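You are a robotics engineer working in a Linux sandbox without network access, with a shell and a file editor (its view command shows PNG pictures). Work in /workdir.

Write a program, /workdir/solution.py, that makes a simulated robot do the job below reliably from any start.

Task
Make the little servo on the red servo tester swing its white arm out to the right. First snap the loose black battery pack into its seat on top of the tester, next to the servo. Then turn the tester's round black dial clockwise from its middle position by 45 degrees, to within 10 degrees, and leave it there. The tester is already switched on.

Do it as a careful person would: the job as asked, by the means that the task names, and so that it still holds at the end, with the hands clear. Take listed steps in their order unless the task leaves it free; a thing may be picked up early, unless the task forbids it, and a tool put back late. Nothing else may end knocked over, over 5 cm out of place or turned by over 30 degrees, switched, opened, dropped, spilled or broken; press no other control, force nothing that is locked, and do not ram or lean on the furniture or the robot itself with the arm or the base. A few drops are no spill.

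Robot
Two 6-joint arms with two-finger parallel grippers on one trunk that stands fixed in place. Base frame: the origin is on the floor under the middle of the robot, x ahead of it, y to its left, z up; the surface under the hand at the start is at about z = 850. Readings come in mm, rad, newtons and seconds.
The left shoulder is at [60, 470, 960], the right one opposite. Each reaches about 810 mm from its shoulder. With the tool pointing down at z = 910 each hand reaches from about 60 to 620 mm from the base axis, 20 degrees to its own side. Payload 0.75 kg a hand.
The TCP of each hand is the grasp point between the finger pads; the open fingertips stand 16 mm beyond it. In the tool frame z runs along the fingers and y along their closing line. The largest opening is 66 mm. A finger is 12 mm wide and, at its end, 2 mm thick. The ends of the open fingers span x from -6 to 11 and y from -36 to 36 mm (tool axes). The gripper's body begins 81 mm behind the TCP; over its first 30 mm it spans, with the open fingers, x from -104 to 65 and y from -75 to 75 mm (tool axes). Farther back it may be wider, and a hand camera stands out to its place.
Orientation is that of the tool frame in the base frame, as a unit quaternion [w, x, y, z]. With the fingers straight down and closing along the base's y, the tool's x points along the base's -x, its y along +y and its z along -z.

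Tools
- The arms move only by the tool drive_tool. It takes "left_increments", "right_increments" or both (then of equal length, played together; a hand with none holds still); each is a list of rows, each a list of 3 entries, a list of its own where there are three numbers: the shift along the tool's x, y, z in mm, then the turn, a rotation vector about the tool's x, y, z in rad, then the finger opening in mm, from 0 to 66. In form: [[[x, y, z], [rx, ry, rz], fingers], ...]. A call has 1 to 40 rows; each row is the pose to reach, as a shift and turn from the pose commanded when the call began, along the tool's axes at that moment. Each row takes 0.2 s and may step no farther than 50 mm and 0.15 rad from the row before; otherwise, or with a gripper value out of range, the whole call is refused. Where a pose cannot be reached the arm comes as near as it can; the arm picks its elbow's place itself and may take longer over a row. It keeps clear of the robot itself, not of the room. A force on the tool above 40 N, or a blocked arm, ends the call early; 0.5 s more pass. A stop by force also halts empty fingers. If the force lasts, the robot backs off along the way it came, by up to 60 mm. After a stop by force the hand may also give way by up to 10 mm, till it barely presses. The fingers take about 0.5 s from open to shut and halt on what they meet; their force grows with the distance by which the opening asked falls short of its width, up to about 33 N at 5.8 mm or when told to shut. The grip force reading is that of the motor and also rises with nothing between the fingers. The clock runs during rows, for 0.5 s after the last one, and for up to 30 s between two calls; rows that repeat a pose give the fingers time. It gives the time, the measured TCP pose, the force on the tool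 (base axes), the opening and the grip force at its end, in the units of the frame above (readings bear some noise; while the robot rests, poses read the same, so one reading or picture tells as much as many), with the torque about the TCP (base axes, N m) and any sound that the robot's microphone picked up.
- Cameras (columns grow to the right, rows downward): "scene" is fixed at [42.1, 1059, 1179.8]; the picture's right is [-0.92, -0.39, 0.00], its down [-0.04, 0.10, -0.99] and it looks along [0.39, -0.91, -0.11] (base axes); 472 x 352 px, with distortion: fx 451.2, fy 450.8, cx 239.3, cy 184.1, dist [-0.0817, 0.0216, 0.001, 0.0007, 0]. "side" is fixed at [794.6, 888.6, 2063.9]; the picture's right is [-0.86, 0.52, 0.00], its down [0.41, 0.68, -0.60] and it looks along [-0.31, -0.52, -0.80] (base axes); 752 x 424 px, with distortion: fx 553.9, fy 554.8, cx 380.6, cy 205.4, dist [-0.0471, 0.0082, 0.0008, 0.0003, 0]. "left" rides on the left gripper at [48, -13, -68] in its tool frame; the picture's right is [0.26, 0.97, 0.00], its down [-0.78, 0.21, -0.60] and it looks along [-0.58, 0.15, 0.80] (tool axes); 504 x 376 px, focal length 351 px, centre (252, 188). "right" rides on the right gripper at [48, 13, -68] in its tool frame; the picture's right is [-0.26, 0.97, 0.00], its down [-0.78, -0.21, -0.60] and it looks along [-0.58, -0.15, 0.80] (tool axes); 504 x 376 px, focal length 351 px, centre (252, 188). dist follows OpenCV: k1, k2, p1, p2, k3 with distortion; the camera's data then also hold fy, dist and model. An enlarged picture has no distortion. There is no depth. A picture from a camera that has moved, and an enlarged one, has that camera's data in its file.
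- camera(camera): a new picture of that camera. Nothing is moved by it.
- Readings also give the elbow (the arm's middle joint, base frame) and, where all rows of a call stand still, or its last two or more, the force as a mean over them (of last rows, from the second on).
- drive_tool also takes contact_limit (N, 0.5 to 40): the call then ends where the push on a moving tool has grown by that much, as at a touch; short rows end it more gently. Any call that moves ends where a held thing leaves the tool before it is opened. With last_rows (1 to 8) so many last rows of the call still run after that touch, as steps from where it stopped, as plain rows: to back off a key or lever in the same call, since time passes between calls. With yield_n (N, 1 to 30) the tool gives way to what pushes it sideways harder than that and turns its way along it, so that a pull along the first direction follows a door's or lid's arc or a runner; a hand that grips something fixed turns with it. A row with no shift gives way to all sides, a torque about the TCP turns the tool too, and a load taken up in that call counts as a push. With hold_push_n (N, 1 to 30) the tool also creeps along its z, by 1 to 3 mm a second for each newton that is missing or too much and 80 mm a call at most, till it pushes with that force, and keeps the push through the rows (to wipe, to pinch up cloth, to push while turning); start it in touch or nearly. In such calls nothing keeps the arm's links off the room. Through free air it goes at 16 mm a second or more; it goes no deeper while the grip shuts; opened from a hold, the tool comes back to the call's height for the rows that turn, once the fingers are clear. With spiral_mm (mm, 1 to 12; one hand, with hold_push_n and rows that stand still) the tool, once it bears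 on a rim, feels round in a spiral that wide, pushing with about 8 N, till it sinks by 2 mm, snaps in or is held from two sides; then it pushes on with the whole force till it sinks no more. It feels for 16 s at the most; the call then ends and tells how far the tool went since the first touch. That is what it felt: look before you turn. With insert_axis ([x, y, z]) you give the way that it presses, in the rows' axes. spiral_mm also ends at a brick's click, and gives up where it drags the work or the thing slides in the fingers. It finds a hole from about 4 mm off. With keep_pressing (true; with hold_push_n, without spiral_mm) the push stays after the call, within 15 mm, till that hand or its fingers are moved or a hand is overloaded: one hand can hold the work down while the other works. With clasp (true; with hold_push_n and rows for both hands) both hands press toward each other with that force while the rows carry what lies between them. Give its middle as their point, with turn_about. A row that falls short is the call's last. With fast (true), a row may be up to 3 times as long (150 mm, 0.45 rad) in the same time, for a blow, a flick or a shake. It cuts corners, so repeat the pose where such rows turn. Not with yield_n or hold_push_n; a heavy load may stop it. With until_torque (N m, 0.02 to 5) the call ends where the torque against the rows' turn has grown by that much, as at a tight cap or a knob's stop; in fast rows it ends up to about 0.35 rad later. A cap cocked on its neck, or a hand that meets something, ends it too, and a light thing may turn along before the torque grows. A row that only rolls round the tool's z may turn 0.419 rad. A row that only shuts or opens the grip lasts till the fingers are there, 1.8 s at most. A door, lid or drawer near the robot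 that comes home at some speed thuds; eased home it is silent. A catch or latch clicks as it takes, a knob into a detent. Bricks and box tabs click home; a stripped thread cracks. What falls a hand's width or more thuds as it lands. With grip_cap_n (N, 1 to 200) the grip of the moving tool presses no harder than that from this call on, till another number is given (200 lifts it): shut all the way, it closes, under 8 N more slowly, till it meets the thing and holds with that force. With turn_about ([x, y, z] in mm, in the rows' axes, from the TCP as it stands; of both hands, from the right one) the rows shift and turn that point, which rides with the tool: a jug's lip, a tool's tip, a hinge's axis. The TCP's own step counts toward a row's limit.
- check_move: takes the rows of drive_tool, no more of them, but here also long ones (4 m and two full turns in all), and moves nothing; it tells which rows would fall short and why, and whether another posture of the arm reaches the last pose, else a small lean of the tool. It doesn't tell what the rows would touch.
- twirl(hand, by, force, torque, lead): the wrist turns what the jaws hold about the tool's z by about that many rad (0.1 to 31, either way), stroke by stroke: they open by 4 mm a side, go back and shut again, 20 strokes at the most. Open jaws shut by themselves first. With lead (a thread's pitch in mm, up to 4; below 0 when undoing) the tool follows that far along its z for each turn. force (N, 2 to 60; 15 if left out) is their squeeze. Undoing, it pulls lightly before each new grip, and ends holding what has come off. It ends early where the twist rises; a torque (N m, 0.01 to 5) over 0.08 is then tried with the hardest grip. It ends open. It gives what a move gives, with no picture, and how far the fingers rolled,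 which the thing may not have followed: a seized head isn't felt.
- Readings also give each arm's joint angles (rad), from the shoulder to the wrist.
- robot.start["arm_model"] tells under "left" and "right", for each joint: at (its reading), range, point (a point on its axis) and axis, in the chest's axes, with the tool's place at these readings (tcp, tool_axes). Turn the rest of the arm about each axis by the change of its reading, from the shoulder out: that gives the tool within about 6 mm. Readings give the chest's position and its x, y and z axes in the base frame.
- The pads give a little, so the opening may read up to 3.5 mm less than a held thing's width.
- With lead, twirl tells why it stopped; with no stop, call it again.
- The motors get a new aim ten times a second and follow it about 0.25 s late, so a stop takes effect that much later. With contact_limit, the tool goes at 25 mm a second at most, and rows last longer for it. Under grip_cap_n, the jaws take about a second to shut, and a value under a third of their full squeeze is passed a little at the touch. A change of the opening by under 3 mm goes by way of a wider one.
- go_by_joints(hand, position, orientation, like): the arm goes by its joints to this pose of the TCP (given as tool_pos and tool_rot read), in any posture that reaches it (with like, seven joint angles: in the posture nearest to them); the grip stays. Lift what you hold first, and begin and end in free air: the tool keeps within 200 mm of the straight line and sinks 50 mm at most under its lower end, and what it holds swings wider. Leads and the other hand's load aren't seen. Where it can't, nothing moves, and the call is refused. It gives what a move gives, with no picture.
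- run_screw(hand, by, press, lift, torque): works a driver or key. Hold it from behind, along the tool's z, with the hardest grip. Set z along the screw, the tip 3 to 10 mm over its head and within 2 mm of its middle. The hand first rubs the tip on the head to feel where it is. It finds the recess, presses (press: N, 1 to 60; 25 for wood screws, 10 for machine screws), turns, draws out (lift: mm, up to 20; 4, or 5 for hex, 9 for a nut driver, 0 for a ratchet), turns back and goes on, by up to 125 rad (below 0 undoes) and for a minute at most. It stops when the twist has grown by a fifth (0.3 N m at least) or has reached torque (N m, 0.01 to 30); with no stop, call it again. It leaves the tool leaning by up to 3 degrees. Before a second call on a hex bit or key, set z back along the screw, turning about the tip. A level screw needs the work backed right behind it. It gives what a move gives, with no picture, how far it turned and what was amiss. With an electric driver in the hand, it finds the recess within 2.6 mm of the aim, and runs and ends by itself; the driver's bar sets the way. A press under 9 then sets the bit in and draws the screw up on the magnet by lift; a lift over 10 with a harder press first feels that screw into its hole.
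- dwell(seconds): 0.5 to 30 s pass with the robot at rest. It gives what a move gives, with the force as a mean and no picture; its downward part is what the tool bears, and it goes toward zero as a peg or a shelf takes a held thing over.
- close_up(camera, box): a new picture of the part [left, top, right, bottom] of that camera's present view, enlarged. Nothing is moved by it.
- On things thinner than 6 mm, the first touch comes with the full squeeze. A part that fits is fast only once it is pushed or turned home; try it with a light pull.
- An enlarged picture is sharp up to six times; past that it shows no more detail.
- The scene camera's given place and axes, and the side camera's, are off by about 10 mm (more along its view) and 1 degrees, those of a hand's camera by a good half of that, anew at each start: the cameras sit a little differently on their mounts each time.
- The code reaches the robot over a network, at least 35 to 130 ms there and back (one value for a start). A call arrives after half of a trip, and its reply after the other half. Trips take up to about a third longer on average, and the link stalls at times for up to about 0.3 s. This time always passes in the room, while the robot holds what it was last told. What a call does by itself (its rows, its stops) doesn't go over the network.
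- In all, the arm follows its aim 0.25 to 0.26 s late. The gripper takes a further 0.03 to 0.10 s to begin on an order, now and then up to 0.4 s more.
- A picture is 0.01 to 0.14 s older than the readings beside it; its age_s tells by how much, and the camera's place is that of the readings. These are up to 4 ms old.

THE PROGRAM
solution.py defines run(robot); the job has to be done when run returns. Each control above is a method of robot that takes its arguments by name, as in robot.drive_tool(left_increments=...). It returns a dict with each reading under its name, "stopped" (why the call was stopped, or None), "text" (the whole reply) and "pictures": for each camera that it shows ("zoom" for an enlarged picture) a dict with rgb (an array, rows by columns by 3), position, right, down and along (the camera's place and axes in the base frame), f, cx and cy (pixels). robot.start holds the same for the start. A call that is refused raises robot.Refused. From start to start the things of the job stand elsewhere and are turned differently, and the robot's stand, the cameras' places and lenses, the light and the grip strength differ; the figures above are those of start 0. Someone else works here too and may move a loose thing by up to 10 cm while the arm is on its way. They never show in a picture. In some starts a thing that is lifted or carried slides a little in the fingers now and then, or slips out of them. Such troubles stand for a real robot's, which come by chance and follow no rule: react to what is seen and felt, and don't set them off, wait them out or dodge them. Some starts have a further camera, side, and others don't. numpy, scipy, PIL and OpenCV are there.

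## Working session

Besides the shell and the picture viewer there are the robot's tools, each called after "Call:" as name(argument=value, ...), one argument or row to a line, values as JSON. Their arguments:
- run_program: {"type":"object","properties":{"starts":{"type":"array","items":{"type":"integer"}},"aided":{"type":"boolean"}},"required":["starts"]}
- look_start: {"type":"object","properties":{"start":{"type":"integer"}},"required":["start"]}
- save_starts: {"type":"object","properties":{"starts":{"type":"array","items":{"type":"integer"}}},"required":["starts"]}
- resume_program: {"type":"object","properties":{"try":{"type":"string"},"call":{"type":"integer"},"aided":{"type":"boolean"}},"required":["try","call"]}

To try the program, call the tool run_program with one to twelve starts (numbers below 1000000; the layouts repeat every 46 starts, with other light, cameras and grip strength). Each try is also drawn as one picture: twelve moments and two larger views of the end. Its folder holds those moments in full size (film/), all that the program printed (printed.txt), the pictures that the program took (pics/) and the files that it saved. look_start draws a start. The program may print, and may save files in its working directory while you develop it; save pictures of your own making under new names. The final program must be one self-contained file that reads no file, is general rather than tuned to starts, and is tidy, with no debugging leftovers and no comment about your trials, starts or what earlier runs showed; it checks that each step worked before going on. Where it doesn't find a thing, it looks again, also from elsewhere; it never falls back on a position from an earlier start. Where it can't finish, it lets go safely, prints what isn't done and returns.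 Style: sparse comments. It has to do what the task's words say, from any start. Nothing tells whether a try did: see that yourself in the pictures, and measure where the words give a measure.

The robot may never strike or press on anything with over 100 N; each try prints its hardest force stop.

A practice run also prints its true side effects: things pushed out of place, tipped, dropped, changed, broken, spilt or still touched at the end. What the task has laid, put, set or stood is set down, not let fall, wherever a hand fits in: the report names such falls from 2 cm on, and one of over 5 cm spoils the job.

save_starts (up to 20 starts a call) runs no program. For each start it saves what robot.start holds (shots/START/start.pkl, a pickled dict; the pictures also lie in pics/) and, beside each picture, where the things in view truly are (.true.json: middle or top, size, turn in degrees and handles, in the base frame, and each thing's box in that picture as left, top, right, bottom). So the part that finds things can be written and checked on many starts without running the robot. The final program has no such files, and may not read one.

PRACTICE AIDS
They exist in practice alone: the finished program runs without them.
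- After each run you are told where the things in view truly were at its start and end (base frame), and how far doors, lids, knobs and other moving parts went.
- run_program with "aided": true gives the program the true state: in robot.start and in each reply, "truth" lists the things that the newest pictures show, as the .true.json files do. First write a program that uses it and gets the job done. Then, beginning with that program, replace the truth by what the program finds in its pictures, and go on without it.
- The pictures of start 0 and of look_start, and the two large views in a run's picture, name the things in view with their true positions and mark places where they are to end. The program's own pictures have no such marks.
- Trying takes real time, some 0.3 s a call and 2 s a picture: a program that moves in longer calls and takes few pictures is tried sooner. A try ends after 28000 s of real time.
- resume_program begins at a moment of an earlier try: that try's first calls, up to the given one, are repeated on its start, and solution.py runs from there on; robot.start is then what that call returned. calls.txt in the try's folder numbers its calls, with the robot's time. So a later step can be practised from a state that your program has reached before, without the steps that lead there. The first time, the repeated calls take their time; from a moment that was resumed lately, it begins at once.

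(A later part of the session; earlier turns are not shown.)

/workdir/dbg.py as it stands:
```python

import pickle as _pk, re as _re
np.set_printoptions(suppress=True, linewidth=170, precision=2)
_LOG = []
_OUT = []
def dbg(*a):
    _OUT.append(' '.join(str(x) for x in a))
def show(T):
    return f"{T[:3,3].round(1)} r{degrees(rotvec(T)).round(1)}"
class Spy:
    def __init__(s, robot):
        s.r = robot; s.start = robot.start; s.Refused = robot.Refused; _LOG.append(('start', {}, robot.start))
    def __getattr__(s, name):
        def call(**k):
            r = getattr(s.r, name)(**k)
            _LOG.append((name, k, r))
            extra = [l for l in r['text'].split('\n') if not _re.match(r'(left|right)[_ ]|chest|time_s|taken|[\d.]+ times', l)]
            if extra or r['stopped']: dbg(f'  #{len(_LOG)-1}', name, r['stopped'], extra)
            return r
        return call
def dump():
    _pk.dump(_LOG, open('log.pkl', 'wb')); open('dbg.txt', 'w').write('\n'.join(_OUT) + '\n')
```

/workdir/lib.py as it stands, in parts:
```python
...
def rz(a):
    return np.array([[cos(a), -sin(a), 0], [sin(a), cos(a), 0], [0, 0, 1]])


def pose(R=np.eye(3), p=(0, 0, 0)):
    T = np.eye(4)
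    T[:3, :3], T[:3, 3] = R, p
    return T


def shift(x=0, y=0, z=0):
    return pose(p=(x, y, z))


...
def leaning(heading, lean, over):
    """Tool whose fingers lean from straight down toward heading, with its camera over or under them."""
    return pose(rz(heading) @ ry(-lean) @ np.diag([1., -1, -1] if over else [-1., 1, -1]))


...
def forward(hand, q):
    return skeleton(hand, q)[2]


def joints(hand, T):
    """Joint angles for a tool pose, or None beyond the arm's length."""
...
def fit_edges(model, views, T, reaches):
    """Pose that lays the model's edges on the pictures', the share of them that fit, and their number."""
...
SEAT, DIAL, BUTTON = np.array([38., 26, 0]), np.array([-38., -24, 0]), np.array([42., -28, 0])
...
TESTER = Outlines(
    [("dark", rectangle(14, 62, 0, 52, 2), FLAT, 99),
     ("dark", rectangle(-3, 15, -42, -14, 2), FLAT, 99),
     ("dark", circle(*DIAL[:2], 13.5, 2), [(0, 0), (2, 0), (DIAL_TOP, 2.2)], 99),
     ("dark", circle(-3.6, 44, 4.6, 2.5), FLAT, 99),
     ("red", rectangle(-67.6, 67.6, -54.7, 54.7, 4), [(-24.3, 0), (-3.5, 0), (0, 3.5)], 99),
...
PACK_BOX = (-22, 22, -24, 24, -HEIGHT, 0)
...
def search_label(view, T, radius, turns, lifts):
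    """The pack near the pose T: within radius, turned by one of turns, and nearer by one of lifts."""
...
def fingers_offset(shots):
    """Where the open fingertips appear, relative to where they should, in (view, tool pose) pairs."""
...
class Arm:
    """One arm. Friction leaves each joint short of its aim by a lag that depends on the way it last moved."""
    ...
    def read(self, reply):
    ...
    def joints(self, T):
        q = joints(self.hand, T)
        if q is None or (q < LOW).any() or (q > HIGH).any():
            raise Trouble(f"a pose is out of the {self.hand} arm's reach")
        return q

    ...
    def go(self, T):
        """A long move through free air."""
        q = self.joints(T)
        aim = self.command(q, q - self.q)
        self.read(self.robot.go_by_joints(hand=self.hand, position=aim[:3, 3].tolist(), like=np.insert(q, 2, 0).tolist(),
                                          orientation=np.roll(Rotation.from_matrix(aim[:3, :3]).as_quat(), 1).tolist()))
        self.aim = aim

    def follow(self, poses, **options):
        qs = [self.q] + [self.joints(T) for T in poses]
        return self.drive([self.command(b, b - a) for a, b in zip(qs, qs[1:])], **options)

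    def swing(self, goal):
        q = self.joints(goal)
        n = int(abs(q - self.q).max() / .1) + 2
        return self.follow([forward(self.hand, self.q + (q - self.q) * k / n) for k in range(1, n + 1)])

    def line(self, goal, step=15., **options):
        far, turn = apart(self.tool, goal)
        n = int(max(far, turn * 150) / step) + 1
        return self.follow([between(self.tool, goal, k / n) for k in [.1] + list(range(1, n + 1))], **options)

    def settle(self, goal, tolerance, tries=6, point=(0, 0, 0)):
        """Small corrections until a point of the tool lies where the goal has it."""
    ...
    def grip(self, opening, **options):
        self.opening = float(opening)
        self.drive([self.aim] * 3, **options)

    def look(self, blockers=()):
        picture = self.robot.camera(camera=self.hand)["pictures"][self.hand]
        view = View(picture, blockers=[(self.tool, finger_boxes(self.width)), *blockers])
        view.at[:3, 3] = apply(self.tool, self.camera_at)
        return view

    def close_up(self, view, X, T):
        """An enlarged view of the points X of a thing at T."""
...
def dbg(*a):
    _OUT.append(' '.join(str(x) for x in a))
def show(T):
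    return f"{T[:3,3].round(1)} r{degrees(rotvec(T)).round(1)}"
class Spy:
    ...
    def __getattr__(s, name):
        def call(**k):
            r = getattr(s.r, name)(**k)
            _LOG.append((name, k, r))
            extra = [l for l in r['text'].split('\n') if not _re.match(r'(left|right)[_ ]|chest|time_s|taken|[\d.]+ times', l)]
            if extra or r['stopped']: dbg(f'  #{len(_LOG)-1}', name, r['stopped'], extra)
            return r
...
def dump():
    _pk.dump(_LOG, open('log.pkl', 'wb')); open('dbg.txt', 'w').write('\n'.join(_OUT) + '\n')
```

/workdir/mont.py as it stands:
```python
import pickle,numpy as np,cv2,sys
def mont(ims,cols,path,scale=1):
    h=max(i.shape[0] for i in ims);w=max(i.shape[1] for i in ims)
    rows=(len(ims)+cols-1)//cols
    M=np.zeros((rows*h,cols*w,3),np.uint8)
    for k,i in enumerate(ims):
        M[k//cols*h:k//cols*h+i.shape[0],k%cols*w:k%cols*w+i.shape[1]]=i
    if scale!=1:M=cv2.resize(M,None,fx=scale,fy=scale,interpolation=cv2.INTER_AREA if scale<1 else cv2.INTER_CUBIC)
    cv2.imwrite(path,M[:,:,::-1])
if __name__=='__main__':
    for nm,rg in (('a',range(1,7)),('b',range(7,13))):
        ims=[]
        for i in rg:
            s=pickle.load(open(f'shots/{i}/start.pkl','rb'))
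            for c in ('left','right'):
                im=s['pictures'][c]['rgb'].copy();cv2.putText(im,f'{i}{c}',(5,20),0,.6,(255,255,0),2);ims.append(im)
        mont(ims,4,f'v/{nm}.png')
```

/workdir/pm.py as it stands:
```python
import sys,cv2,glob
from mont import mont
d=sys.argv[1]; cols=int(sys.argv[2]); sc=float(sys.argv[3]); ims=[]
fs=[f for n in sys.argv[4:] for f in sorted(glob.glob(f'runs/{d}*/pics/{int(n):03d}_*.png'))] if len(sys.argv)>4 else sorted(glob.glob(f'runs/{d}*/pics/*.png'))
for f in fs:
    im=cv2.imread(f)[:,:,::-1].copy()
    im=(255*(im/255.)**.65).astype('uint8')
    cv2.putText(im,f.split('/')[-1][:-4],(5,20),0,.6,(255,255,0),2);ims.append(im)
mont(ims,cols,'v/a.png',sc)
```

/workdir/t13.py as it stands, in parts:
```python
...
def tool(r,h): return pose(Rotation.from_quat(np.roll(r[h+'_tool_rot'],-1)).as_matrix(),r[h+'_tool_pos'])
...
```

```bash
cd /workdir; cat runs/009_start3/dbg.txt | cut -c1-260
```

```text
[11.    1.05 -3.  ] 0.59459114
pack [ 449.5 -251.8  877.1] r[  3.5  -3.  -84.5] 0.9853223968268511
   settle 1.9 [ 1.  2.  3. -1. -3.  7.] [-1.  1.  1.  1. -2. -1.]
pack [ 448.6 -250.5  877.1] r[  2.6  -2.6 -84.3] 0.9539074476440574
pack [-1.3 -0.6  0.3] r[-1.4  0.   0. ] 0.9497084559911864
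width 47.5 33.3
held [-1.   0.9  0.8] r[-1.1  0.  -0.7] 0.9623750945352344
held [ 0.2  0.4 -0.8] r[0.7 2.7 0.1] 0.9785656740207611
tester 15 [500.1 -88.3 855. ] r[  0.6   0.7 166.3] 0.64 18
tester 17 [497.3 -86.6 859. ] r[ -1.4   2.1 168.5] 0.29 8
rel [-4.   0.9 45.3] r[-0.6  0.2 -1.8] 0.9617292157863445 held [ 0.8  0.4 -1.5] r[0.9 4.2 0.2]
tester 19 [499.1 -78.6 846.6] r[ -0.5   4.6 165.7] 0.35 13
rel [-1.8 12.2 36.5] r[-1.6  0.5  3. ] 0.9590511213058266 held [ 0.8  0.4 -1.5] r[0.9 4.2 0.3]
   settle 25.6 [ 6. 36. 11. 19. -8. 15.] [ 5. 34. 12. 21. -7. 12.]
   settle 25.3 [ 5. 34. 12. 21. -7. 12.] [ 6. 35.  8. 22.  1.  7.]
   settle 24.8 [ 6. 35.  8. 22.  1.  7.] [ 7. 34.  8. 20.  3.  8.]
   settle 24.2 [ 7. 34.  8. 20.  3.  8.] [ 7. 34.  7. 20.  4.  7.]
  #25 drive_tool stopped in row 1 (right hand): the force on the tool passed its limit at 40 N (the readings are from after the stop); the commanded pose is now the measured one ['stops so far: 1, the hardest at 40 N', 'stopped in row 1 (right hand): the force
   settle 23.9 [ 7. 34.  7. 20.  4.  7.] [ 6. 33.  8. 22.  5.  8.]
  #26 drive_tool stopped in row 2 (right hand): the force on the tool passed its limit at 40 N (the readings are from after the stop); the commanded pose is now the measured one ['stops so far: 2, the hardest at 40 N', 'stopped in row 2 (right hand): the force
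   settle 23.8 [ 6. 33.  8. 22.  5.  8.] [ 5. 33.  7. 25.  4.  8.]
tester 27 [499.6 -79.8 849.6] r[ -1.6   5.8 167.6] 0.08 2
rel [-10.4  -2.8  33.9] r[-0.1 -6.9 -0.7] 0.9784579844313691 held [-1.9 -0.4  1. ] r[ 3.2 -4.1  0.7]
CALL 27
  #28 drive_tool None ['stops so far: 2, the hardest at 40 N']
   settle 27.8 [  47.   -7.  152. -186. -120.  188.] [ -3.  54. -14.  34.   9. -17.]
  #29 drive_tool stopped in row 2 (right hand): the force on the tool passed its limit at 40 N (the readings are from after the stop); the commanded pose is now the measured one ['stops so far: 3, the hardest at 40 N', 'stopped in row 2 (right hand): the force
   settle 27.8 [ -3.  54. -14.  34.   9. -17.] [  5.  35.  18.  13. -12.  13.]
  #30 drive_tool stopped in row 2 (right hand): the force on the tool passed its limit at 40 N (the readings are from after the stop); the commanded pose is now the measured one ['stops so far: 4, the hardest at 40 N', 'stopped in row 2 (right hand): the force
   settle 26.9 [  5.  35.  18.  13. -12.  13.] [ 4. 37.  9. 27. -2.  9.]
  #31 drive_tool stopped in row 2 (right hand): the force on the tool passed its limit at 40 N (the readings are from after the stop); the commanded pose is now the measured one ['stops so far: 5, the hardest at 40 N', 'stopped in row 2 (right hand): the force
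   settle 27.0 [ 4. 37.  9. 27. -2.  9.] [ 3. 36. 10. 30. -3.  9.]
  #32 drive_tool stopped in row 2 (right hand): the force on the tool passed its limit at 43 N (the readings are from after the stop); the commanded pose is now the measured one ['stops so far: 6, the hardest at 43 N', 'stopped in row 2 (right hand): the force
   settle 27.0 [ 3. 36. 10. 30. -3.  9.] [ 3. 36. 10. 32. -1.  3.]
  #33 drive_tool stopped in row 3 (right hand): the force on the tool passed its limit at 44 N (the readings are from after the stop); the commanded pose is now the measured one ['stops so far: 7, the hardest at 44 N', 'stopped in row 3 (right hand): the force
   settle 27.1 [ 3. 36. 10. 32. -1.  3.] [ 3. 36.  9. 33.  1. 12.]
  #34 drive_tool stopped in row 3 (right hand): the force on the tool passed its limit at 47 N (the readings are from after the stop); the commanded pose is now the measured one ['stops so far: 8, the hardest at 47 N', 'stopped in row 3 (right hand): the force
   settle 26.9 [ 3. 36.  9. 33.  1. 12.] [ 3. 36.  9. 33. -0. 10.]
  #35 drive_tool stopped in row 3 (right hand): the force on the tool passed its limit at 46 N (the readings are from after the stop); the commanded pose is now the measured one ['stops so far: 9, the hardest at 47 N', 'stopped in row 3 (right hand): the force
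   settle 26.9 [ 3. 36.  9. 33. -0. 10.] [ 2. 36.  8. 36. -0.  5.]
  #36 drive_tool stopped in row 3 (right hand): the force on the tool passed its limit at 45 N (the readings are from after the stop); the commanded pose is now the measured one ['stops so far: 10, the hardest at 47 N', 'stopped in row 3 (right hand): the forc
   settle 26.9 [ 2. 36.  8. 36. -0.  5.] [ 2. 36.  9. 36. -1. 10.]
  #37 drive_tool stopped in row 3 (right hand): the force on the tool passed its limit at 47 N (the readings are from after the stop); the commanded pose is now the measured one ['stops so far: 11, the hardest at 47 N', 'stopped in row 3 (right hand): the forc
   settle 26.9 [ 2. 36.  9. 36. -1. 10.] [ 2. 37.  6. 37.  1.  6.]
rel [-7.6 -1.5 33.5] r[-1.4  2.8  0.8]
  #38 drive_tool stopped in row 3 (right hand): the force on the tool passed its limit at 53 N (the readings are from after the stop); the commanded pose is now the measured one ['stops so far: 12, the hardest at 53 N', 'stopped in row 3 (right hand): the forc
5 rel [-8.3 -1.5 33.6] r[-1.9  2.8  0.4] [2.2 3.9 0.1]
tester 39 [496.5 -87.4 859.3] r[ -2.1   3.9 167.4] 0.09 6
    seen [-12.5 -10.6  26. ] r[-2.5 -5.5  2.3] 0.97
  #40 drive_tool stopped in row 3 (right hand): the force on the tool passed its limit at 52 N (the readings are from after the stop); the commanded pose is now the measured one ['stops so far: 13, the hardest at 53 N', 'stopped in row 3 (right hand): the forc
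2 rel [-8.3 -1.7 33.6] r[-1.5  2.8  0.4] [ 0.9  2.2 -0.7]
tester 41 [502.1 -77.6 858.1] r[  3.    6.2 165.4] 0.08 5
    seen [-6.9  2.8 24.2] r[-4.2 -2.   4.1] 0.97
  #42 drive_tool stopped in row 3 (right hand): the force on the tool passed its limit at 54 N (the readings are from after the stop); the commanded pose is now the measured one ['stops so far: 14, the hardest at 54 N', 'stopped in row 3 (right hand): the forc
-1 rel [-8.3 -1.7 33.6] r[-1.9  3.2  0.6] [ 0.1 -0.4  0.4]
tester 43 [503.5 -75.6 854.2] r[  0.1   5.8 163. ] 0.04 2
    seen [-9.3  6.3 29.2] r[-3.9 -4.   6.6] 0.97
  #44 drive_tool stopped in row 3 (right hand): the force on the tool passed its limit at 53 N (the readings are from after the stop); the commanded pose is now the measured one ['stops so far: 15, the hardest at 54 N', 'stopped in row 3 (right hand): the forc
-5 rel [-8.4 -2.  33.6] r[-1.9  3.2  0.7] [-0.3  0.6  0.2]
tester 45 [498.9 -78.3 846.9] r[  2.1   6.8 166.8] 0.08 5
    seen [-10.1   1.6  35.9] r[-4.8 -2.6  2.9] 0.97
  #46 drive_tool stopped in row 4 (right hand): the force on the tool passed its limit at 54 N (the readings are from after the stop); the commanded pose is now the measured one ['stops so far: 16, the hardest at 54 N', 'stopped in row 4 (right hand): the forc
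-10 rel [-8.3 -2.1 33.6] r[-2.2  3.4  0.5] [-0.1 -0.5 -0.1]
tester 47 [501.8 -75.1 842.5] r[ -0.8   8.1 164.4] 0.12 6
    seen [-11.6   7.6  40.5] r[-6.  -4.7  5.3] 0.97
  #48 drive_tool stopped in row 4 (right hand): the force on the tool passed its limit at 52 N (the readings are from after the stop); the commanded pose is now the measured one ['stops so far: 17, the hardest at 54 N', 'stopped in row 4 (right hand): the forc
-15 rel [-8.5 -2.1 33.7] r[-2.7  3.6  0.7] [0.7 0.4 0.8]
tester 49 [500.  -77.2 843.3] r[ -1.3   6.  166. ] 0.02 1
    seen [-12.3   2.6  40.9] r[-4.9 -4.7  3.8] 0.97
  #50 drive_tool stopped in row 4 (right hand): the force on the tool passed its limit at 47 N (the readings are from after the stop); the commanded pose is now the measured one ['stops so far: 18, the hardest at 54 N', 'stopped in row 4 (right hand): the forc
-22 rel [-8.3 -1.9 33.7] r[-2.8  3.6  0.7] [ -8.  -10.5  -2.1]
tester 51 [499.5 -79.3 846.6] r[ -1.    5.8 168.2] 0.06 3
    seen [-10.9  -0.7  37.8] r[-5.  -4.7  1.8] 0.97
  #52 drive_tool stopped in row 4 (right hand): the force on the tool passed its limit at 55 N (the readings are from after the stop); the commanded pose is now the measured one ['stops so far: 19, the hardest at 55 N', 'stopped in row 4 (right hand): the forc
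-30 rel [-8.6 -2.  33.1] r[-3.3  4.1  0.6] [-0.1 -0.4 -1.1]
tester 53 [498.8 -88.5 869.8] r[  6.1  -1.2 169.4] 0.21 14
    seen [ -5.3 -16.   13.3] r[-0.4  0.5 -0.1] 0.97
  #54 drive_tool None ['stops so far: 19, the hardest at 55 N']
  #55 drive_tool None ['stops so far: 19, the hardest at 55 N']
  #56 drive_tool None ['stops so far: 19, the hardest at 55 N']
tester 57 [494.9 -83.1 858.9] r[  5.   13.3 164. ] 0.21 64
    seen [-10.4   4.5 -15.2] r[-4.3 -2.4  2.3] 0.28
```

```bash
cd /workdir; python pm.py 009 3 1 $(ls runs/009_start3/pics | grep right.png | sed -n '7,11p;$p' | cut -c1-3 | sed 's/^0*//')
```

```text
(no output)
```

View /workdir/v/a.png

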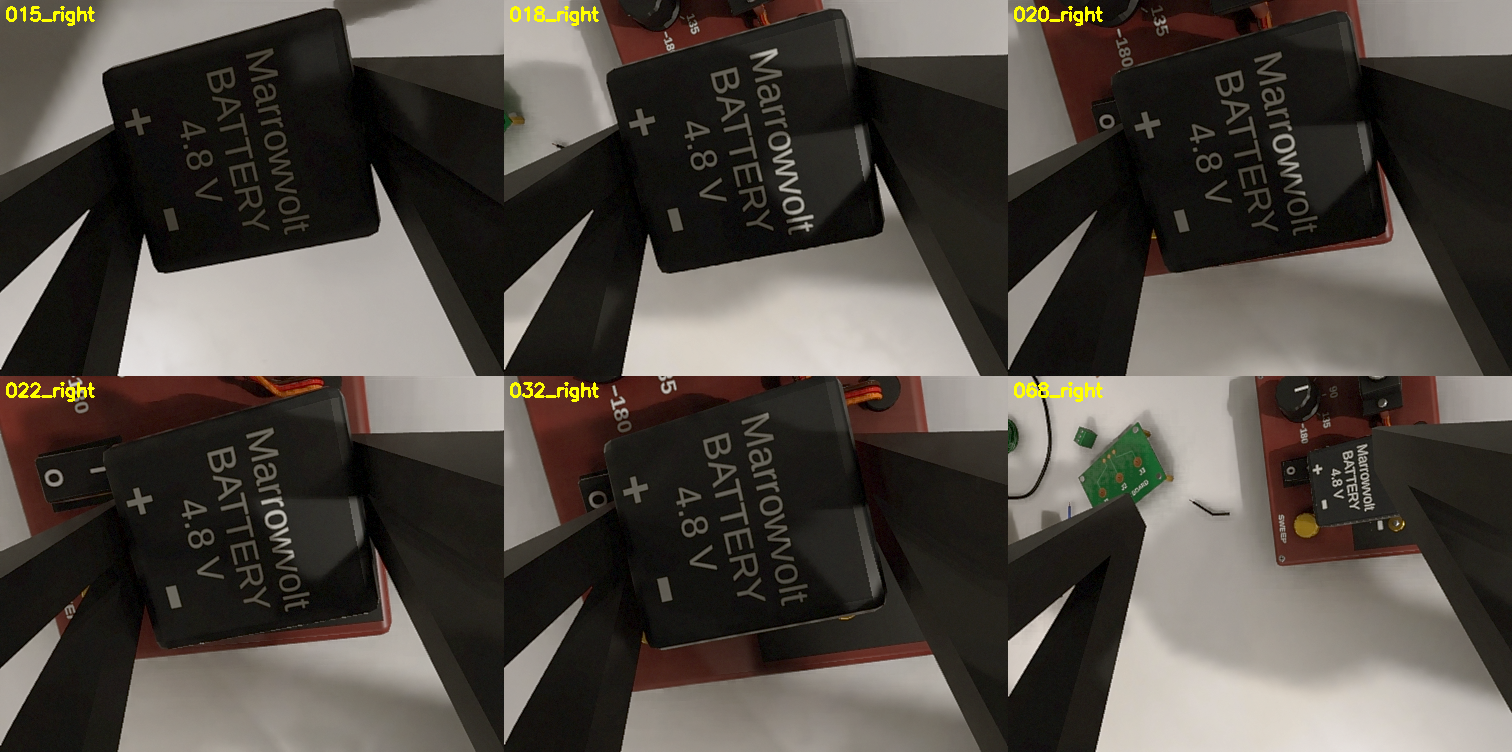

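```bash
cd /workdir; python - <<'E'
s=open('dbg.py').read()
s=s.replace("taken|","taken|stops so far|")
s=s.replace("if extra or r['stopped']: dbg(f'  #{len(_LOG)-1}', name, r['stopped'], extra)","if extra: dbg(f'  #{len(_LOG)-1}', name, extra)")
open('dbg.py','w').write(s)
E
cat > exp.py <<'E'
def truth(robot,name):
    t=[t for t in robot.start['truth'] if t['name']==name][0]
    return pose(rz(radians(t['yaw'])),[t['centre'][0],t['centre'][1],880])
def run(robot):
    try: main(Spy(robot))
    except Exception:
        import traceback; dbg(traceback.format_exc())
    dump()
def see_tester(a,T,blockers=(),wide=False):
    v=a.look(blockers)
    if wide: T=max((fit_edges(TESTER,[v],T@pose(rz(r),(x,y,0)),(20,14,9,6,4,2,2)) for x in(-8,0,8) for y in(-8,0,8) for r in (-.07,0,.07)),key=lambda o:o[2])[0]
    T,q,n=fit_edges(TESTER,[v],T,(9,6,4,2,2));dbg('tester',len(_LOG)-1,show(T),round(q,2),n)
    return T,v
def main(robot):
    R,L=Arm(robot,'right'),Arm(robot,'left');T=truth(robot,'servo tester');B=truth(robot,'battery pack')
    L.go(shift(300,450,1150)@leaning(0,0,False))
    a=R;lean=radians(25);grasp=shift(0,0,-9)@leaning(pi,lean,True);held=inv(grasp)
    over=lambda z:T@shift(*SEAT)@shift(0,0,30+z)@inv(held)
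    a.go(over(90));v=a.look();o,sc=fingers_offset([(v,a.tool)]);a.camera_at=a.camera_at-o;dbg(o,sc)
    T,v=see_tester(a,T,wide=True)
    for z in (45,15):
        a.line(over(z));T,v=see_tester(a,T)
    a.close_up(v,np.array([[20,10,0],[56,42,0]]),T)
    a.line(over(70))
    a.swing(shift(0,0,80)@B@grasp)
    v=a.look();B,q=search_label(v,B,30,radians([-10,0,10]),(-15,0,15));dbg('pack',show(B),q)
    a.line(B@shift(0,0,35)@grasp)
    v=a.look();B,q=search_label(v,B,8,[0],[0]);dbg('pack',show(B),q)
    a.line(B@grasp,step=8)
    a.grip(0);dbg('width',a.width,a.reply['right_grasp_force'])
    a.line(shift(0,0,85)@a.tool)
    v=a.look();B,q=search_label(v,a.tool@inv(grasp),8,[0],[0]);dbg('held',show(inv(a.tool@inv(grasp))@B),q);held=inv(a.tool)@B
    a.swing(over(80))
    for z in (45,25,15):
        a.line(over(z));T2,v=see_tester(a,T,[(a.tool@held,[PACK_BOX])])
        B,q=search_label(v,a.tool@held,8,[0],[0]);held=inv(a.tool)@B;dbg('rel',show(inv(T@shift(38,26,30))@B),q,'seen',show(inv(T2@shift(38,26,30))@B),'held',show(inv(a.tool@inv(grasp))@B))
    a.line(over(10));a.settle(over(10),.8);dbg('rel',show(inv(over(0)@held)@a.tool@held))
    dbg('CALL',len(_LOG)-1)
    _pk.dump((T,held,a.camera_at,a.aim,a.lag),open('state.pkl','wb'))
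    for z in (7,4,1,-2,-5,-10,-15,-22,-30,-40):
        s=a.follow([over(z)]);dbg(z,'rel',show(inv(over(0)@held)@a.tool@held),a.force)
        T2,v=see_tester(a,T,[(a.tool@held,[PACK_BOX])]);B,q=search_label(v,a.tool@held,8,[0],[0]);dbg('    seen',show(inv(T2@shift(38,26,30))@B),round(q,2))
        if s: break
    a.line(a.tool);a.grip(60);a.line(shift(0,0,80)@a.tool)
    T2,v=see_tester(a,T,[(T@shift(38,26,30),[PACK_BOX])]);B,q=search_label(v,T2@shift(38,26,30),8,[0],[0]);dbg('    seen',show(inv(T2@shift(38,26,30))@B),round(q,2))
E
cat src/p1_geom.py src/p2_vis.py src/p3_arm.py dbg.py > lib.py; cat lib.py exp.py > solution.py
```

```text
(no output)
```

Call:
run_program(
  starts=[3],
  aided=true,
)

```text
start 3: the program ran to its end; ended at 73 s after 56 calls; force stops 1, the hardest at 46 N; side effects: none; picture: runs/010_start3/film.png
truly, at the start (base frame, mm): servo tester middle [485.0, -88.0, 884.0], turned 161.0 degrees; servo angle dial middle [529.0, -78.0, 889.0], turned to -0.0 degrees (shut -90.0, open 90.0); sweep button middle [454.0, -48.0, 883.0], slid to -0.0 (shut 0.0, open 3.0); servo tester switch middle [488.0, -60.0, 882.0], turned to 12.0 degrees (shut -12.0, open 12.0); servo horn middle [501.0, -129.0, 921.0], turned to -0.0 degrees (shut -92.0, open 92.0); jumper wire middle [506.0, 28.0, 852.0], turned 50.0 degrees; battery pack middle [450.0, -250.0, 865.0], turned -90.0 degrees; jumper wire middle [529.0, 151.0, 852.0], turned -55.0 degrees; practice board middle [570.0, 90.0, 858.0], turned -86.0 degrees; flux brush middle [538.0, 225.0, 866.0], turned -32.0 degrees; jumper wire middle [569.0, 179.0, 852.0], turned -15.0 degrees; alcohol dispenser dish middle [550.0, 300.0, 950.0], slid to -0.0 (shut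 0.0, open 7.0); three-way terminal block middle [628.0, 115.0, 857.0], turned -62.0 degrees; alcohol dispenser middle [550.0, 300.0, 894.0], turned -90.0 degrees
truly, at the end (base frame, mm): servo tester middle [485.0, -88.0, 884.0], turned 161.0 degrees; servo angle dial middle [528.0, -77.0, 889.0], turned to -0.0 degrees (shut -90.0, open 90.0); battery pack middle [440.0, -101.0, 896.0], turned 161.0 degrees; servo horn middle [501.0, -129.0, 921.0], turned to -0.0 degrees (shut -92.0, open 92.0); sweep button middle [454.0, -48.0, 883.0], slid to -0.0 (shut 0.0, open 3.0); servo tester switch middle [488.0, -60.0, 882.0], turned to 12.0 degrees (shut -12.0, open 12.0); jumper wire middle [506.0, 28.0, 852.0], turned 50.0 degrees; practice board middle [570.0, 90.0, 858.0], turned -86.0 degrees; jumper wire middle [529.0, 151.0, 852.0], turned -55.0 degrees; three-way terminal block middle [628.0, 115.0, 857.0], turned -62.0 degrees; jumper wire middle [569.0, 179.0, 852.0], turned -15.0 degrees; flux brush middle [538.0, 225.0, 866.0], turned -32.0 degrees; alcohol dispenser dish middle [550.0, 300.0, 950.0], slid to -0.0 (shut 0.0, open 7.0); vise crank middle [540.0, 533.0, 886.0], turned to 0.0 degrees (shut 0.0, open 3960.0); printed block middle [555.0, 422.0, 863.0], turned -66.0 degrees; alcohol dispenser middle [550.0, 300.0, 894.0], turned -90.0 degrees
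truly, parts that move: servo angle dial turns from -90 (shut) to 90 (open) degrees: -0 at the start, -0 to -0 on the way, -0 at the end; sweep button slides from 0 (shut) to 3 (open) mm: -0 at the start, -0 to -0 on the way, -0 at the end; servo tester switch turns from -12 (shut) to 12 (open) degrees: 12 at the start, 12 to 12 on the way, 12 at the end; servo horn turns from -92 (shut) to 92 (open) degrees: -0 at the start, -0 to -0 on the way, -0 at the end; alcohol dispenser dish slides from 0 (shut) to 7 (open) mm: -0 at the start, -0 to -0 on the way, -0 at the end; vise crank turns from 0 (shut) to 3960 (open) degrees: 0 at the start, 0 to 0 on the way, 0 at the end; vise jaw slides from 0 (shut) to 44 (open) mm: 0 at the start, 0 to 0 on the way, 0 at the end
```

```bash
cd /workdir; cat runs/010_start3/dbg.txt | cut -c1-260
```

```text
[10.85  1.2  -2.5 ] 0.59730566
tester 4 [486.6 -93.9 881.4] r[ -0.7   5.1 165. ] 0.93 257
tester 6 [486.2 -91.3 881.8] r[ -0.5   4.5 165.2] 0.95 223
tester 8 [486.3 -89.5 881.5] r[ -0.3   4.3 165.3] 0.93 181
pack [ 449.8 -252.7  877.1] r[  2.7  -3.5 -84.4] 0.9849192248931271
pack [ 448.7 -251.5  878.1] r[  1.9  -3.1 -84.1] 0.9558765134250854
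width 47.2 32.6
held [-0.5  0.7 -0.2] r[-1.  -0.3 -0.4] 0.9523988547754011
tester 21 [485.9 -92.5 883.4] r[  0.2   2.9 165.2] 0.89 17
rel [ 1.1 -0.1 41.2] r[1.9 6.  0.6] 0.9222321168337206 seen [ 2.  -4.3 39.4] r[2.8 6.4 0.7] held [ 1.4  0.2 -3.3] r[1.  5.6 0.3]
tester 23 [486.8 -90.1 880.2] r[  0.6   2.2 166. ] 0.97 33
rel [ 0.4 -0.4 23.7] r[-0.1 -0.3  0.2] 0.9514908747250362 seen [ 2.1 -2.6 25.1] r[ 1.2  0.5 -0.5] held [ 1.7  0.  -3.3] r[0.8 5.4 0.3]
tester 25 [486.4 -89.3 880.5] r[  0.4   2.  166. ] 0.82 28
rel [ 0.7 -0.7 14.7] r[ 0.3  0.1 -0. ] 0.9485582027505883 seen [ 1.5 -2.1 15.9] r[ 1.8  0.8 -0.7] held [ 1.6  0.2 -3.3] r[1.  5.5 0.3]
   settle 1.1 [ 0. -1.  1. -6.  1. -5.] [ 0. -2.  1. -4.  1. -2.]
   settle 0.9 [ 0. -2.  1. -4.  1. -2.] [ 0. -0. -5.  6.  3. -2.]
   settle 1.6 [ 0. -0. -5.  6.  3. -2.] [-0. -0.  3. -4. -3. -1.]
   settle 1.0 [-0. -0.  3. -4. -3. -1.] [-0. -1.  7. -6. -5.  5.]
   settle 1.6 [-0. -1.  7. -6. -5.  5.] [-0. -2.  5.  4. -3.  0.]
   settle 1.1 [-0. -2.  5.  4. -3.  0.] [-0.  1. -5. -3.  5. -2.]
rel [0.9 0.  8.6] r[-0.1 -0.2 -0. ]
CALL 32
7 rel [-0.5 -0.1  6.7] r[-0.2  0.  -0.4] [2.7 3.7 5.7]
tester 34 [486.6 -89.4 880.7] r[  0.7   2.3 166. ] 1.0 27
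    seen [ 0.5 -1.1  7.3] r[ 1.1  1.  -1. ] 0.95
4 rel [ 0.3 -0.6  3.3] r[ 0.  -0.   0.3] [4.1 5.  4.6]
tester 36 [486.7 -89.1 881.3] r[  4.7   0.8 166.1] 1.0 28
    seen [ 2.9 -1.8  1.7] r[ 2.1  3.7 -0.5] 0.95
1 rel [-0.4 -0.1  0.4] r[-0.1 -0.1  0.1] [-2.8 -3.1  3.4]
tester 38 [486.4 -89.4 882. ] r[  6.    3.5 165.6] 0.36 30
    seen [ 1.9 -0.4 -3.1] r[-0.1  4.4 -0.4] 0.95
  #39 drive_tool ['heard: snap']
-2 rel [-0.3  0.1  0.1] r[-0.   0.2 -0.1] [-0.1 -0.6  6.9]
tester 40 [486.3 -89.3 881.3] r[  4.9   1.4 165.7] 0.37 31
    seen [ 1.7 -0.7 -1.6] r[ 1.5  4.  -0.5] 0.95
-5 rel [ 0.2 -0.1 -0.6] r[-0.   0.2 -0.1] [ 3.7  8.2 17.4]
tester 42 [486.9 -88.4 880.8] r[ -0.9   5.8 165.6] 0.39 27
    seen [ 0.1  1.5 -0.1] r[-0.9 -0.4 -0.4] 0.95
-10 rel [ 0.1 -0.1 -0.8] r[-0.2  0.4 -0.1] [ 2.4  8.1 20.3]
tester 44 [486.1 -89.6 882.2] r[ 11.4  -1.5 166. ] 0.31 25
    seen [ 4.2 -2.6 -5.9] r[ 3.   8.6 -1.3] 0.95
-15 rel [ 0.1 -0.1 -0.9] r[-0.5  0.7 -0.2] [ 1.2  7.3 22.8]
tester 46 [486.1 -89.5 881.7] r[ 10.   -2.5 165.8] 0.35 28
    seen [ 3.8 -2.8 -4.5] r[ 3.8  7.8 -1. ] 0.95
-22 rel [-0. -0. -1.] r[-1.1  1.   0.1] [-2.3  6.2 28.1]
tester 48 [487.2 -88.5 881.2] r[  0.9   3.1 166.2] 0.39 32
    seen [ 1.2 -0.2 -0.4] r[ 0.8  1.1 -1. ] 0.95
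-30 rel [-0.4 -0.2 -1.4] r[-1.4  1.2  0.1] [-5.5  3.2 36. ]
tester 50 [487.1 -89.2 881.9] r[  6.5   0.5 165.9] 0.37 31
    seen [ 2.8 -1.7 -3.5] r[ 2.1  5.2 -1. ] 0.96
  #51 drive_tool ['stopped in row 1 (right hand): the force on the tool passed its limit at 46 N (the readings are from after the stop); the commanded pose is now the measured one']
-40 rel [-0.3  0.8 -3.4] r[-1.3  1.4  0.3] [-10.7 -14.   -4.6]
tester 52 [485.7 -89.5 882.3] r[  2.7   4.8 165.8] 0.39 33
    seen [ 0.8  0.1 -2.5] r[ 0.3  1.8 -0.2] 0.96
tester 56 [486.9 -90.  882.2] r[  0.3  14.3 164.7] 0.34 71
    seen [-0.3  6.7 -6.1] r[-3.9 -0.6  0. ] 0.98
```

```bash
cd /workdir; ls runs/010_start3/pics | grep png | tr '\n' ' '; python pm.py 010 3 1 $(ls runs/010_start3/pics | grep -E 'right.png|zoom.png' | sed -n '5,6p;10,15p;$p' | cut -c1-3 | sed 's/^0*//'); python -c "
import pickle
L=pickle.load(open('runs/010_start3/log.pkl','rb'));print({k:v for k,v in L[39][2].items() if k not in('text','truth')})"
```

```text
000_left.png 000_right.png 000_scene.png 000_side.png 003_right.png 004_right.png 007_right.png 010_right.png 011_zoom.png 015_right.png 017_right.png 022_right.png 026_right.png 028_right.png 031_right.png 041_right.png 043_right.png 046_right.png 048_right.png 050_right.png 053_right.png 055_right.png 057_right.png 059_right.png 062_right.png 067_right.png {'stopped': None, 'time_s': 57.4, 'left_tool_pos': [294.2, 451.8, 1155.5], 'left_tool_rot': [0.014, 0.001, 1.0, 0.0], 'left_contact_force': [1.8, -0.4, 0.7], 'left_wrist_torque': [0.03, 0.03, 0.03], 'left_width': 66.2, 'left_grasp_force': 0.0, 'left_joint angles': [0.079, -0.377, 0.0, 1.628, -0.002, 1.864, 0.077], 'left_elbow': [2.0, 473.5, 1260.0], 'right_tool_pos': [444.4, -103.9, 906.7], 'right_tool_rot': [0.039, 0.976, -0.126, 0.172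], 'right_contact_force': [-0.1, -0.6, 6.9], 'right_wrist_torque': [-0.48, 0.52, -0.22], 'right_width': 47.2, 'right_grasp_force': 32.2, 'right_joint angles': [0.885, 0.586, 0.0, 1.264, -0.36, 1.194, -1.881], 'right_elbow': [198.4, -302.1, 1179.1], "right joints allow a turn about the tool's z of": [4.887, -1.047], 'chest position': [-0.2, 0.1, 959.9], 'chest axes': [[1.0, 0.0, 0.0001], [0.0, 1.0, 0.0], [-0.0001, 0.0, 1.0]], 'heard': 'snap', 'pictures': {}}
```

View /workdir/v/a.png

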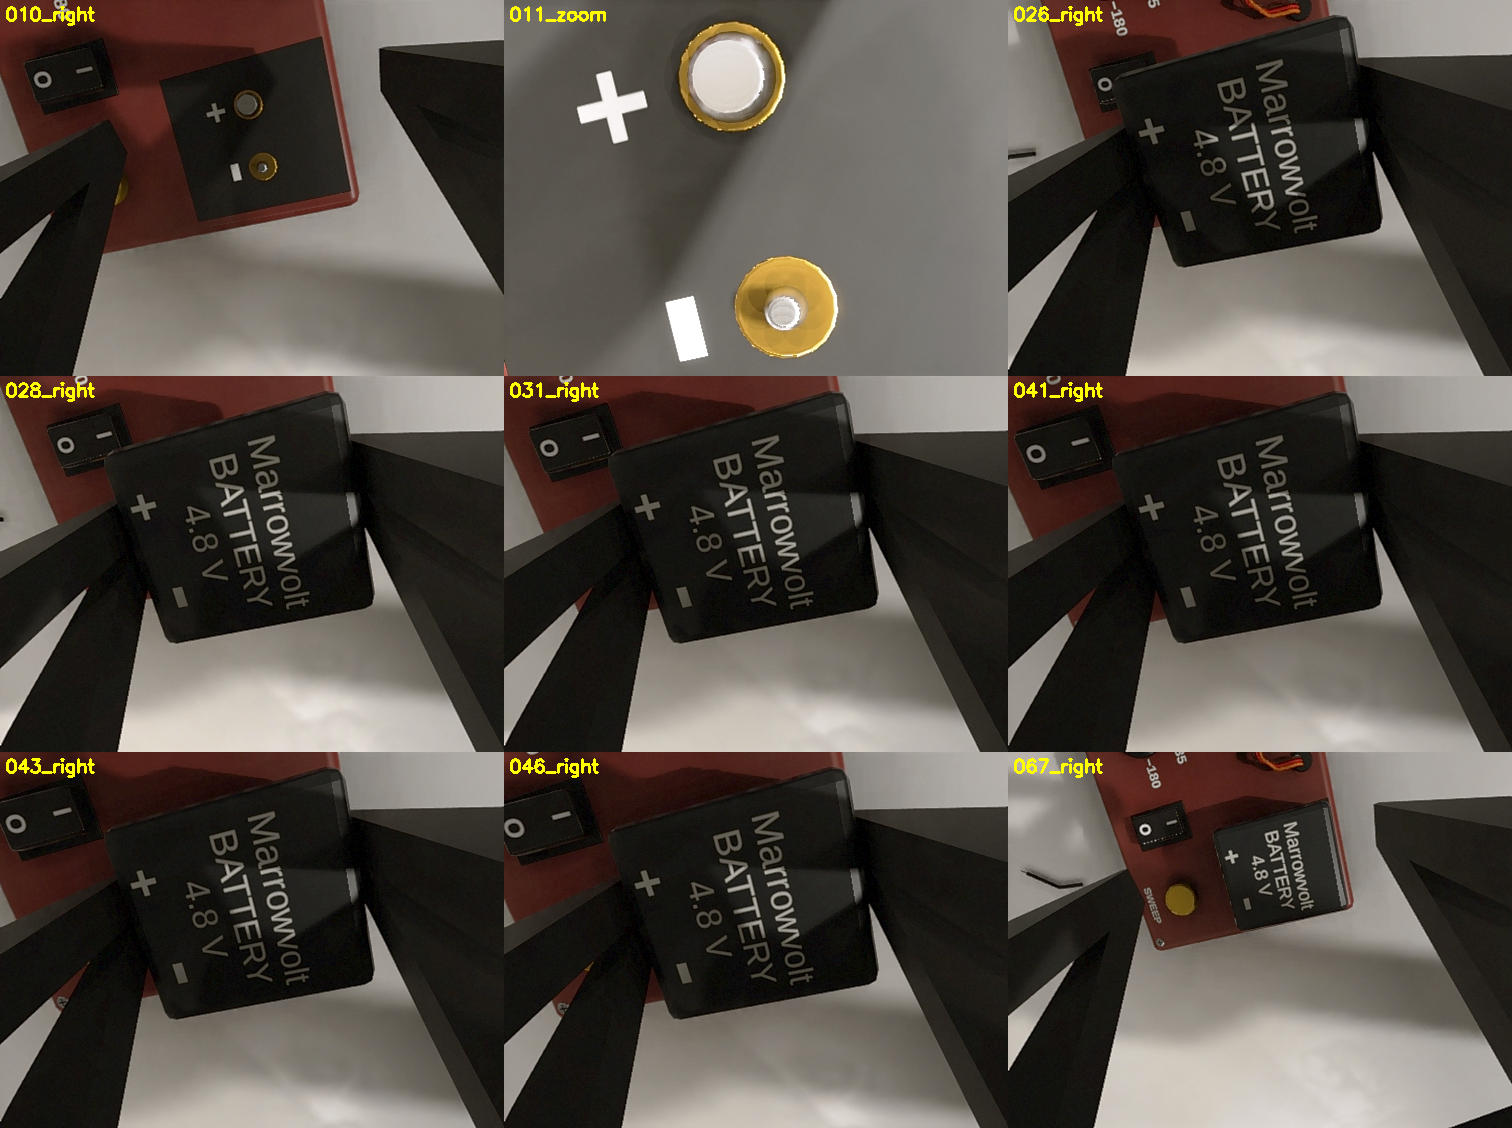

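```bash
cd /workdir; cp exp.py exp_snap.py; cat > mk.py <<'E'
import pickle,sys,numpy as np
st=pickle.load(open(sys.argv[1],'rb'))
open('solution.py','w').write(open('lib.py').read()+'\nSTATE=[np.array(x) for x in %r]\n'%[np.array(x).tolist() for x in st]+open('exp.py').read())
E
python - <<'E'
s=open('exp.py').read()
s=s[:s.index('def main')]+'''def main(robot):
    a=Arm(robot,'right');T,held,a.camera_at,a.aim,a.lag=STATE;a.opening=0.
    over=lambda z,x=0,y=0,r=0:T@shift(*SEAT)@pose(rz(radians(r)),(x,y,30+z))@inv(held)
    rel=lambda:show(inv(over(0)@held)@a.tool@held)
    for x,y in ((6,0),(0,6),(4,0),(-4,0),(0,4),(0,-4),(3,0),(-3,0),(0,3),(0,-3),(2,0),(0,2),(1,0)):
        a.line(over(16,x,y));a.line(over(11,x,y));dbg((x,y),rel())
        a.follow([over(z,x,y) for z in (8,5,2,-1,-4,-7,-10,-13,-16)]);dbg('   ',rel(),a.force,a.reply.get('heard'))
        if a.reply.get('heard'): break
    for z in (0,5,10,15,20,30):
        a.follow([over(z)]);dbg('pull',z,rel(),a.force,[(t['name'],t['centre'],t['tilt']) for t in robot.camera(camera='right')['truth'] if t['name'] in('battery pack','servo tester')])
'''
open('exp.py','w').write(s)
E
python mk.py runs/010_start3/state.pkl; python pm.py 010 2 1 22 26
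```

```text
(no output)
```

Call:
resume_program(
  try="runs/010_start3",
  call=32,
  aided=true,
)

```text
start 3: the program ran to its end; ended at 70 s after 21 calls; force stops 0; side effects: servo tester/pack is still touched; picture: runs/011_start3/film.png
truly, at the start (base frame, mm): servo tester middle [485.0, -88.0, 884.0], turned 161.0 degrees; servo angle dial middle [529.0, -78.0, 889.0], turned to -0.0 degrees (shut -90.0, open 90.0); sweep button middle [454.0, -48.0, 883.0], slid to -0.0 (shut 0.0, open 3.0); servo tester switch middle [488.0, -60.0, 882.0], turned to 12.0 degrees (shut -12.0, open 12.0); servo horn middle [501.0, -129.0, 921.0], turned to -0.0 degrees (shut -92.0, open 92.0); jumper wire middle [506.0, 28.0, 852.0], turned 50.0 degrees; battery pack middle [450.0, -250.0, 865.0], turned -90.0 degrees; jumper wire middle [529.0, 151.0, 852.0], turned -55.0 degrees; practice board middle [570.0, 90.0, 858.0], turned -86.0 degrees; flux brush middle [538.0, 225.0, 866.0], turned -32.0 degrees; jumper wire middle [569.0, 179.0, 852.0], turned -15.0 degrees; alcohol dispenser dish middle [550.0, 300.0, 950.0], slid to -0.0 (shut 0.0, open 7.0); three-way terminal block middle [628.0, 115.0, 857.0], turned -62.0 degrees; alcohol dispenser middle [550.0, 300.0, 894.0], turned -90.0 degrees
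truly, at the end (base frame, mm): servo tester middle [483.0, -88.0, 902.0], turned 161.0 degrees; servo angle dial middle [527.0, -77.0, 906.0], turned to 0.0 degrees (shut -90.0, open 90.0); battery pack middle [439.0, -100.0, 915.0], turned 161.0 degrees; sweep button middle [452.0, -48.0, 901.0], slid to -0.0 (shut 0.0, open 3.0); servo tester switch middle [486.0, -60.0, 900.0], turned to 12.0 degrees (shut -12.0, open 12.0); servo horn middle [500.0, -128.0, 939.0], turned to -0.0 degrees (shut -92.0, open 92.0); jumper wire middle [506.0, 28.0, 852.0], turned 50.0 degrees; practice board middle [570.0, 90.0, 858.0], turned -86.0 degrees; jumper wire middle [529.0, 151.0, 852.0], turned -55.0 degrees; three-way terminal block middle [628.0, 115.0, 857.0], turned -62.0 degrees; jumper wire middle [569.0, 179.0, 852.0], turned -15.0 degrees; flux brush middle [538.0, 225.0, 866.0], turned -32.0 degrees; alcohol dispenser dish middle [550.0, 300.0, 950.0], slid to -0.0 (shut 0.0, open 7.0); vise crank middle [540.0, 533.0, 886.0], turned to 0.0 degrees (shut 0.0, open 3960.0); printed block middle [555.0, 422.0, 863.0], turned -66.0 degrees; alcohol dispenser middle [550.0, 300.0, 894.0], turned -90.0 degrees
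truly, parts that move: servo angle dial turns from -90 (shut) to 90 (open) degrees: -0 at the start, -0 to -0 on the way, 0 at the end; sweep button slides from 0 (shut) to 3 (open) mm: -0 at the start, -0 to -0 on the way, -0 at the end; servo tester switch turns from -12 (shut) to 12 (open) degrees: 12 at the start, 12 to 12 on the way, 12 at the end; servo horn turns from -92 (shut) to 92 (open) degrees: -0 at the start, -0 to -0 on the way, -0 at the end; alcohol dispenser dish slides from 0 (shut) to 7 (open) mm: -0 at the start, -0 to -0 on the way, -0 at the end; vise crank turns from 0 (shut) to 3960 (open) degrees: 0 at the start, 0 to 0 on the way, 0 at the end; vise jaw slides from 0 (shut) to 44 (open) mm: 0 at the start, 0 to 0 on the way, 0 at the end
```

```bash
cd /workdir; cat runs/011*/dbg.txt | cut -c1-260
```

```text
(6, 0) [ 6.6 -0.1  9. ] r[-0.1 -0.1 -0.2]
    [ 3.9 -0.6  2.7] r[-1.3  1.1 -0. ] [ 0.7  6.2 24.6] None
(0, 6) [-0.   6.  10.3] r[ 0.1  0.1 -0.1]
    [-3.4  4.2  2.4] r[-1.1  1.2  0. ] [ 2.   7.2 22.7] None
(4, 0) [ 3.8  0.4 10. ] r[-0.3  0.  -0.1]
  #9 drive_tool ['heard: snap']
    [ 0.7  0.4 -0.7] r[-0.6  1.2  0.1] [ 3.3  8.2 23.4] snap
pull 0 [0.7 0.7 0. ] r[0.1 0.3 0.5] [-13.9 -15.   -2.5] [('servo tester', [485.0, -88.0, 885.0], 0), ('battery pack', [440.0, -101.0, 896.0], 0)]
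pull 5 [1.  0.7 1. ] r[ 0.4 -0.1  0.3] [-13.4 -17.4  -5.6] [('servo tester', [484.0, -89.0, 885.0], 1), ('battery pack', [440.0, -101.0, 897.0], 1)]
pull 10 [1.2 1.9 2.7] r[ 0.9 -0.6  0.4] [ -2.9  -3.3 -13.6] [('servo tester', [483.0, -90.0, 887.0], 1), ('battery pack', [439.0, -102.0, 899.0], 1)]
pull 15 [1.7 1.5 5.8] r[ 0.8 -0.6 -0.1] [  0.3  -1.3 -12.9] [('servo tester', [482.0, -89.0, 890.0], 1), ('battery pack', [438.0, -101.0, 902.0], 1)]
pull 20 [2.3 1.  8.3] r[ 1.  -0.5  0.4] [  0.2  -0.4 -14.3] [('servo tester', [482.0, -88.0, 893.0], 1), ('battery pack', [438.0, -101.0, 905.0], 1)]
pull 30 [ 1.6  1.  18.4] r[ 1.1 -0.9  0.5] [ -0.7  -0.3 -13.9] [('servo tester', [483.0, -88.0, 902.0], 2), ('battery pack', [439.0, -100.0, 915.0], 2)]
```

View /workdir/v/a.png

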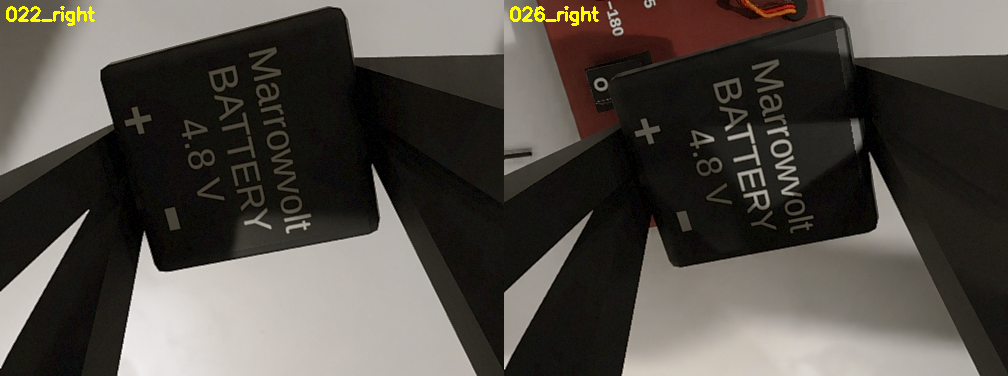

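```bash
cd /workdir; cat > t14.py <<'E'
from lib import *
import pickle
L=pickle.load(open('runs/011_start3/log.pkl','rb'))
T,held,cam,aim,lag=pickle.load(open('runs/010_start3/state.pkl','rb'))
def tool(r,h='right'): return pose(Rotation.from_quat(np.roll(r[h+'_tool_rot'],-1)).as_matrix(),r[h+'_tool_pos'])
def jac(h,q):
    A=forward(h,q);return np.stack([(forward(h,q+d)[:3,3]-A[:3,3])/1e-5 for d in np.eye(6)*1e-5],1)
for n,k,r in L[1:]:
    if n!='drive_tool':continue
    row=k['right_increments'][-1];aim=aim@pose(Rotation.from_rotvec(row[1]).as_matrix(),row[0])
    q=joints('right',tool(r));print((1000*(q-joints('right',aim))).round(),(tool(r)[:3,3]-aim[:3,3]).round(1),r['right_contact_force'])
J=jac('right',q);print(J)
K=np.array([130,170,150,37,160,9])*1000.
print((J.T@[0,0,10])/K*1000,J@((J.T@[0,0,10])/K))
E
python t14.py
```

```text
[-4. 47.  2.  8. -5. -6.] [ -0.2  -1.4 -25.6] [13.5, 17.6, -3.3]
[-2.  6.  4.  6. -1. -1.] [-0.7 -1.2 -5. ] [-2.8, -4.0, 0.3]
[  4. -24. -10.  -2.  16.  -9.] [ 0.1  1.9 15.7] [0.7, 6.2, 24.6]
[  1.  45.  20.   2. -10.   3.] [ -3.5  -2.5 -29.8] [-0.9, -1.7, -9.4]
[-2.  8. -1.  3.  5. -4.] [-0.1 -1.4 -3.7] [1.1, 2.4, 3.8]
[  4. -17. -22.  -4.  21. -11.] [ 1.6  2.7 15.3] [2.0, 7.2, 22.7]
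[ -3.   4.  23.   1. -12.   6.] [-1.6 -3.7 -9.1] [-12.6, -17.4, -2.9]
[ 2.  3.  6.  5. -4. -2.] [-2.2  0.5 -4. ] [2.1, 3.5, 5.8]
[  3. -16. -12.  -8.  19. -11.] [ 0.9  0.3 12.4] [3.3, 8.2, 23.4]
[ 5.  1. 23. -9. -8.  4.] [-3.9 -2.4 -7.1] [-13.9, -15.0, -2.5]
[ 4.  9. 22. -4. -7.  4.] [ -4.1  -2.5 -11.2] [-13.4, -17.4, -5.6]
[ 2. 52. 21.  2. -1. -2.] [ -5.3  -4.4 -34.4] [-2.9, -3.3, -13.6]
[-3. 54. 24.  9. -6. -5.] [ -4.3  -5.3 -36.8] [0.3, -1.3, -12.9]
[ -1.  57.  28.   5. -11.   6.] [ -4.7  -4.6 -39.4] [0.2, -0.4, -14.3]
[ 2. 60. 22.  5. -5. -3.] [ -4.8  -2.8 -38.9] [-0.7, -0.3, -13.9]
[[-366.6   -22.24 -160.32 -148.25 -110.83    0.  ]
 [ 382.3   -27.16 -195.84  103.73 -166.      0.  ]
 [   0.   -525.84 -311.29  -62.11  -12.7     0.  ]]
[  0.   -30.93 -20.75 -16.79  -0.79   0.  ] [ 6.59  3.29 23.78]
```

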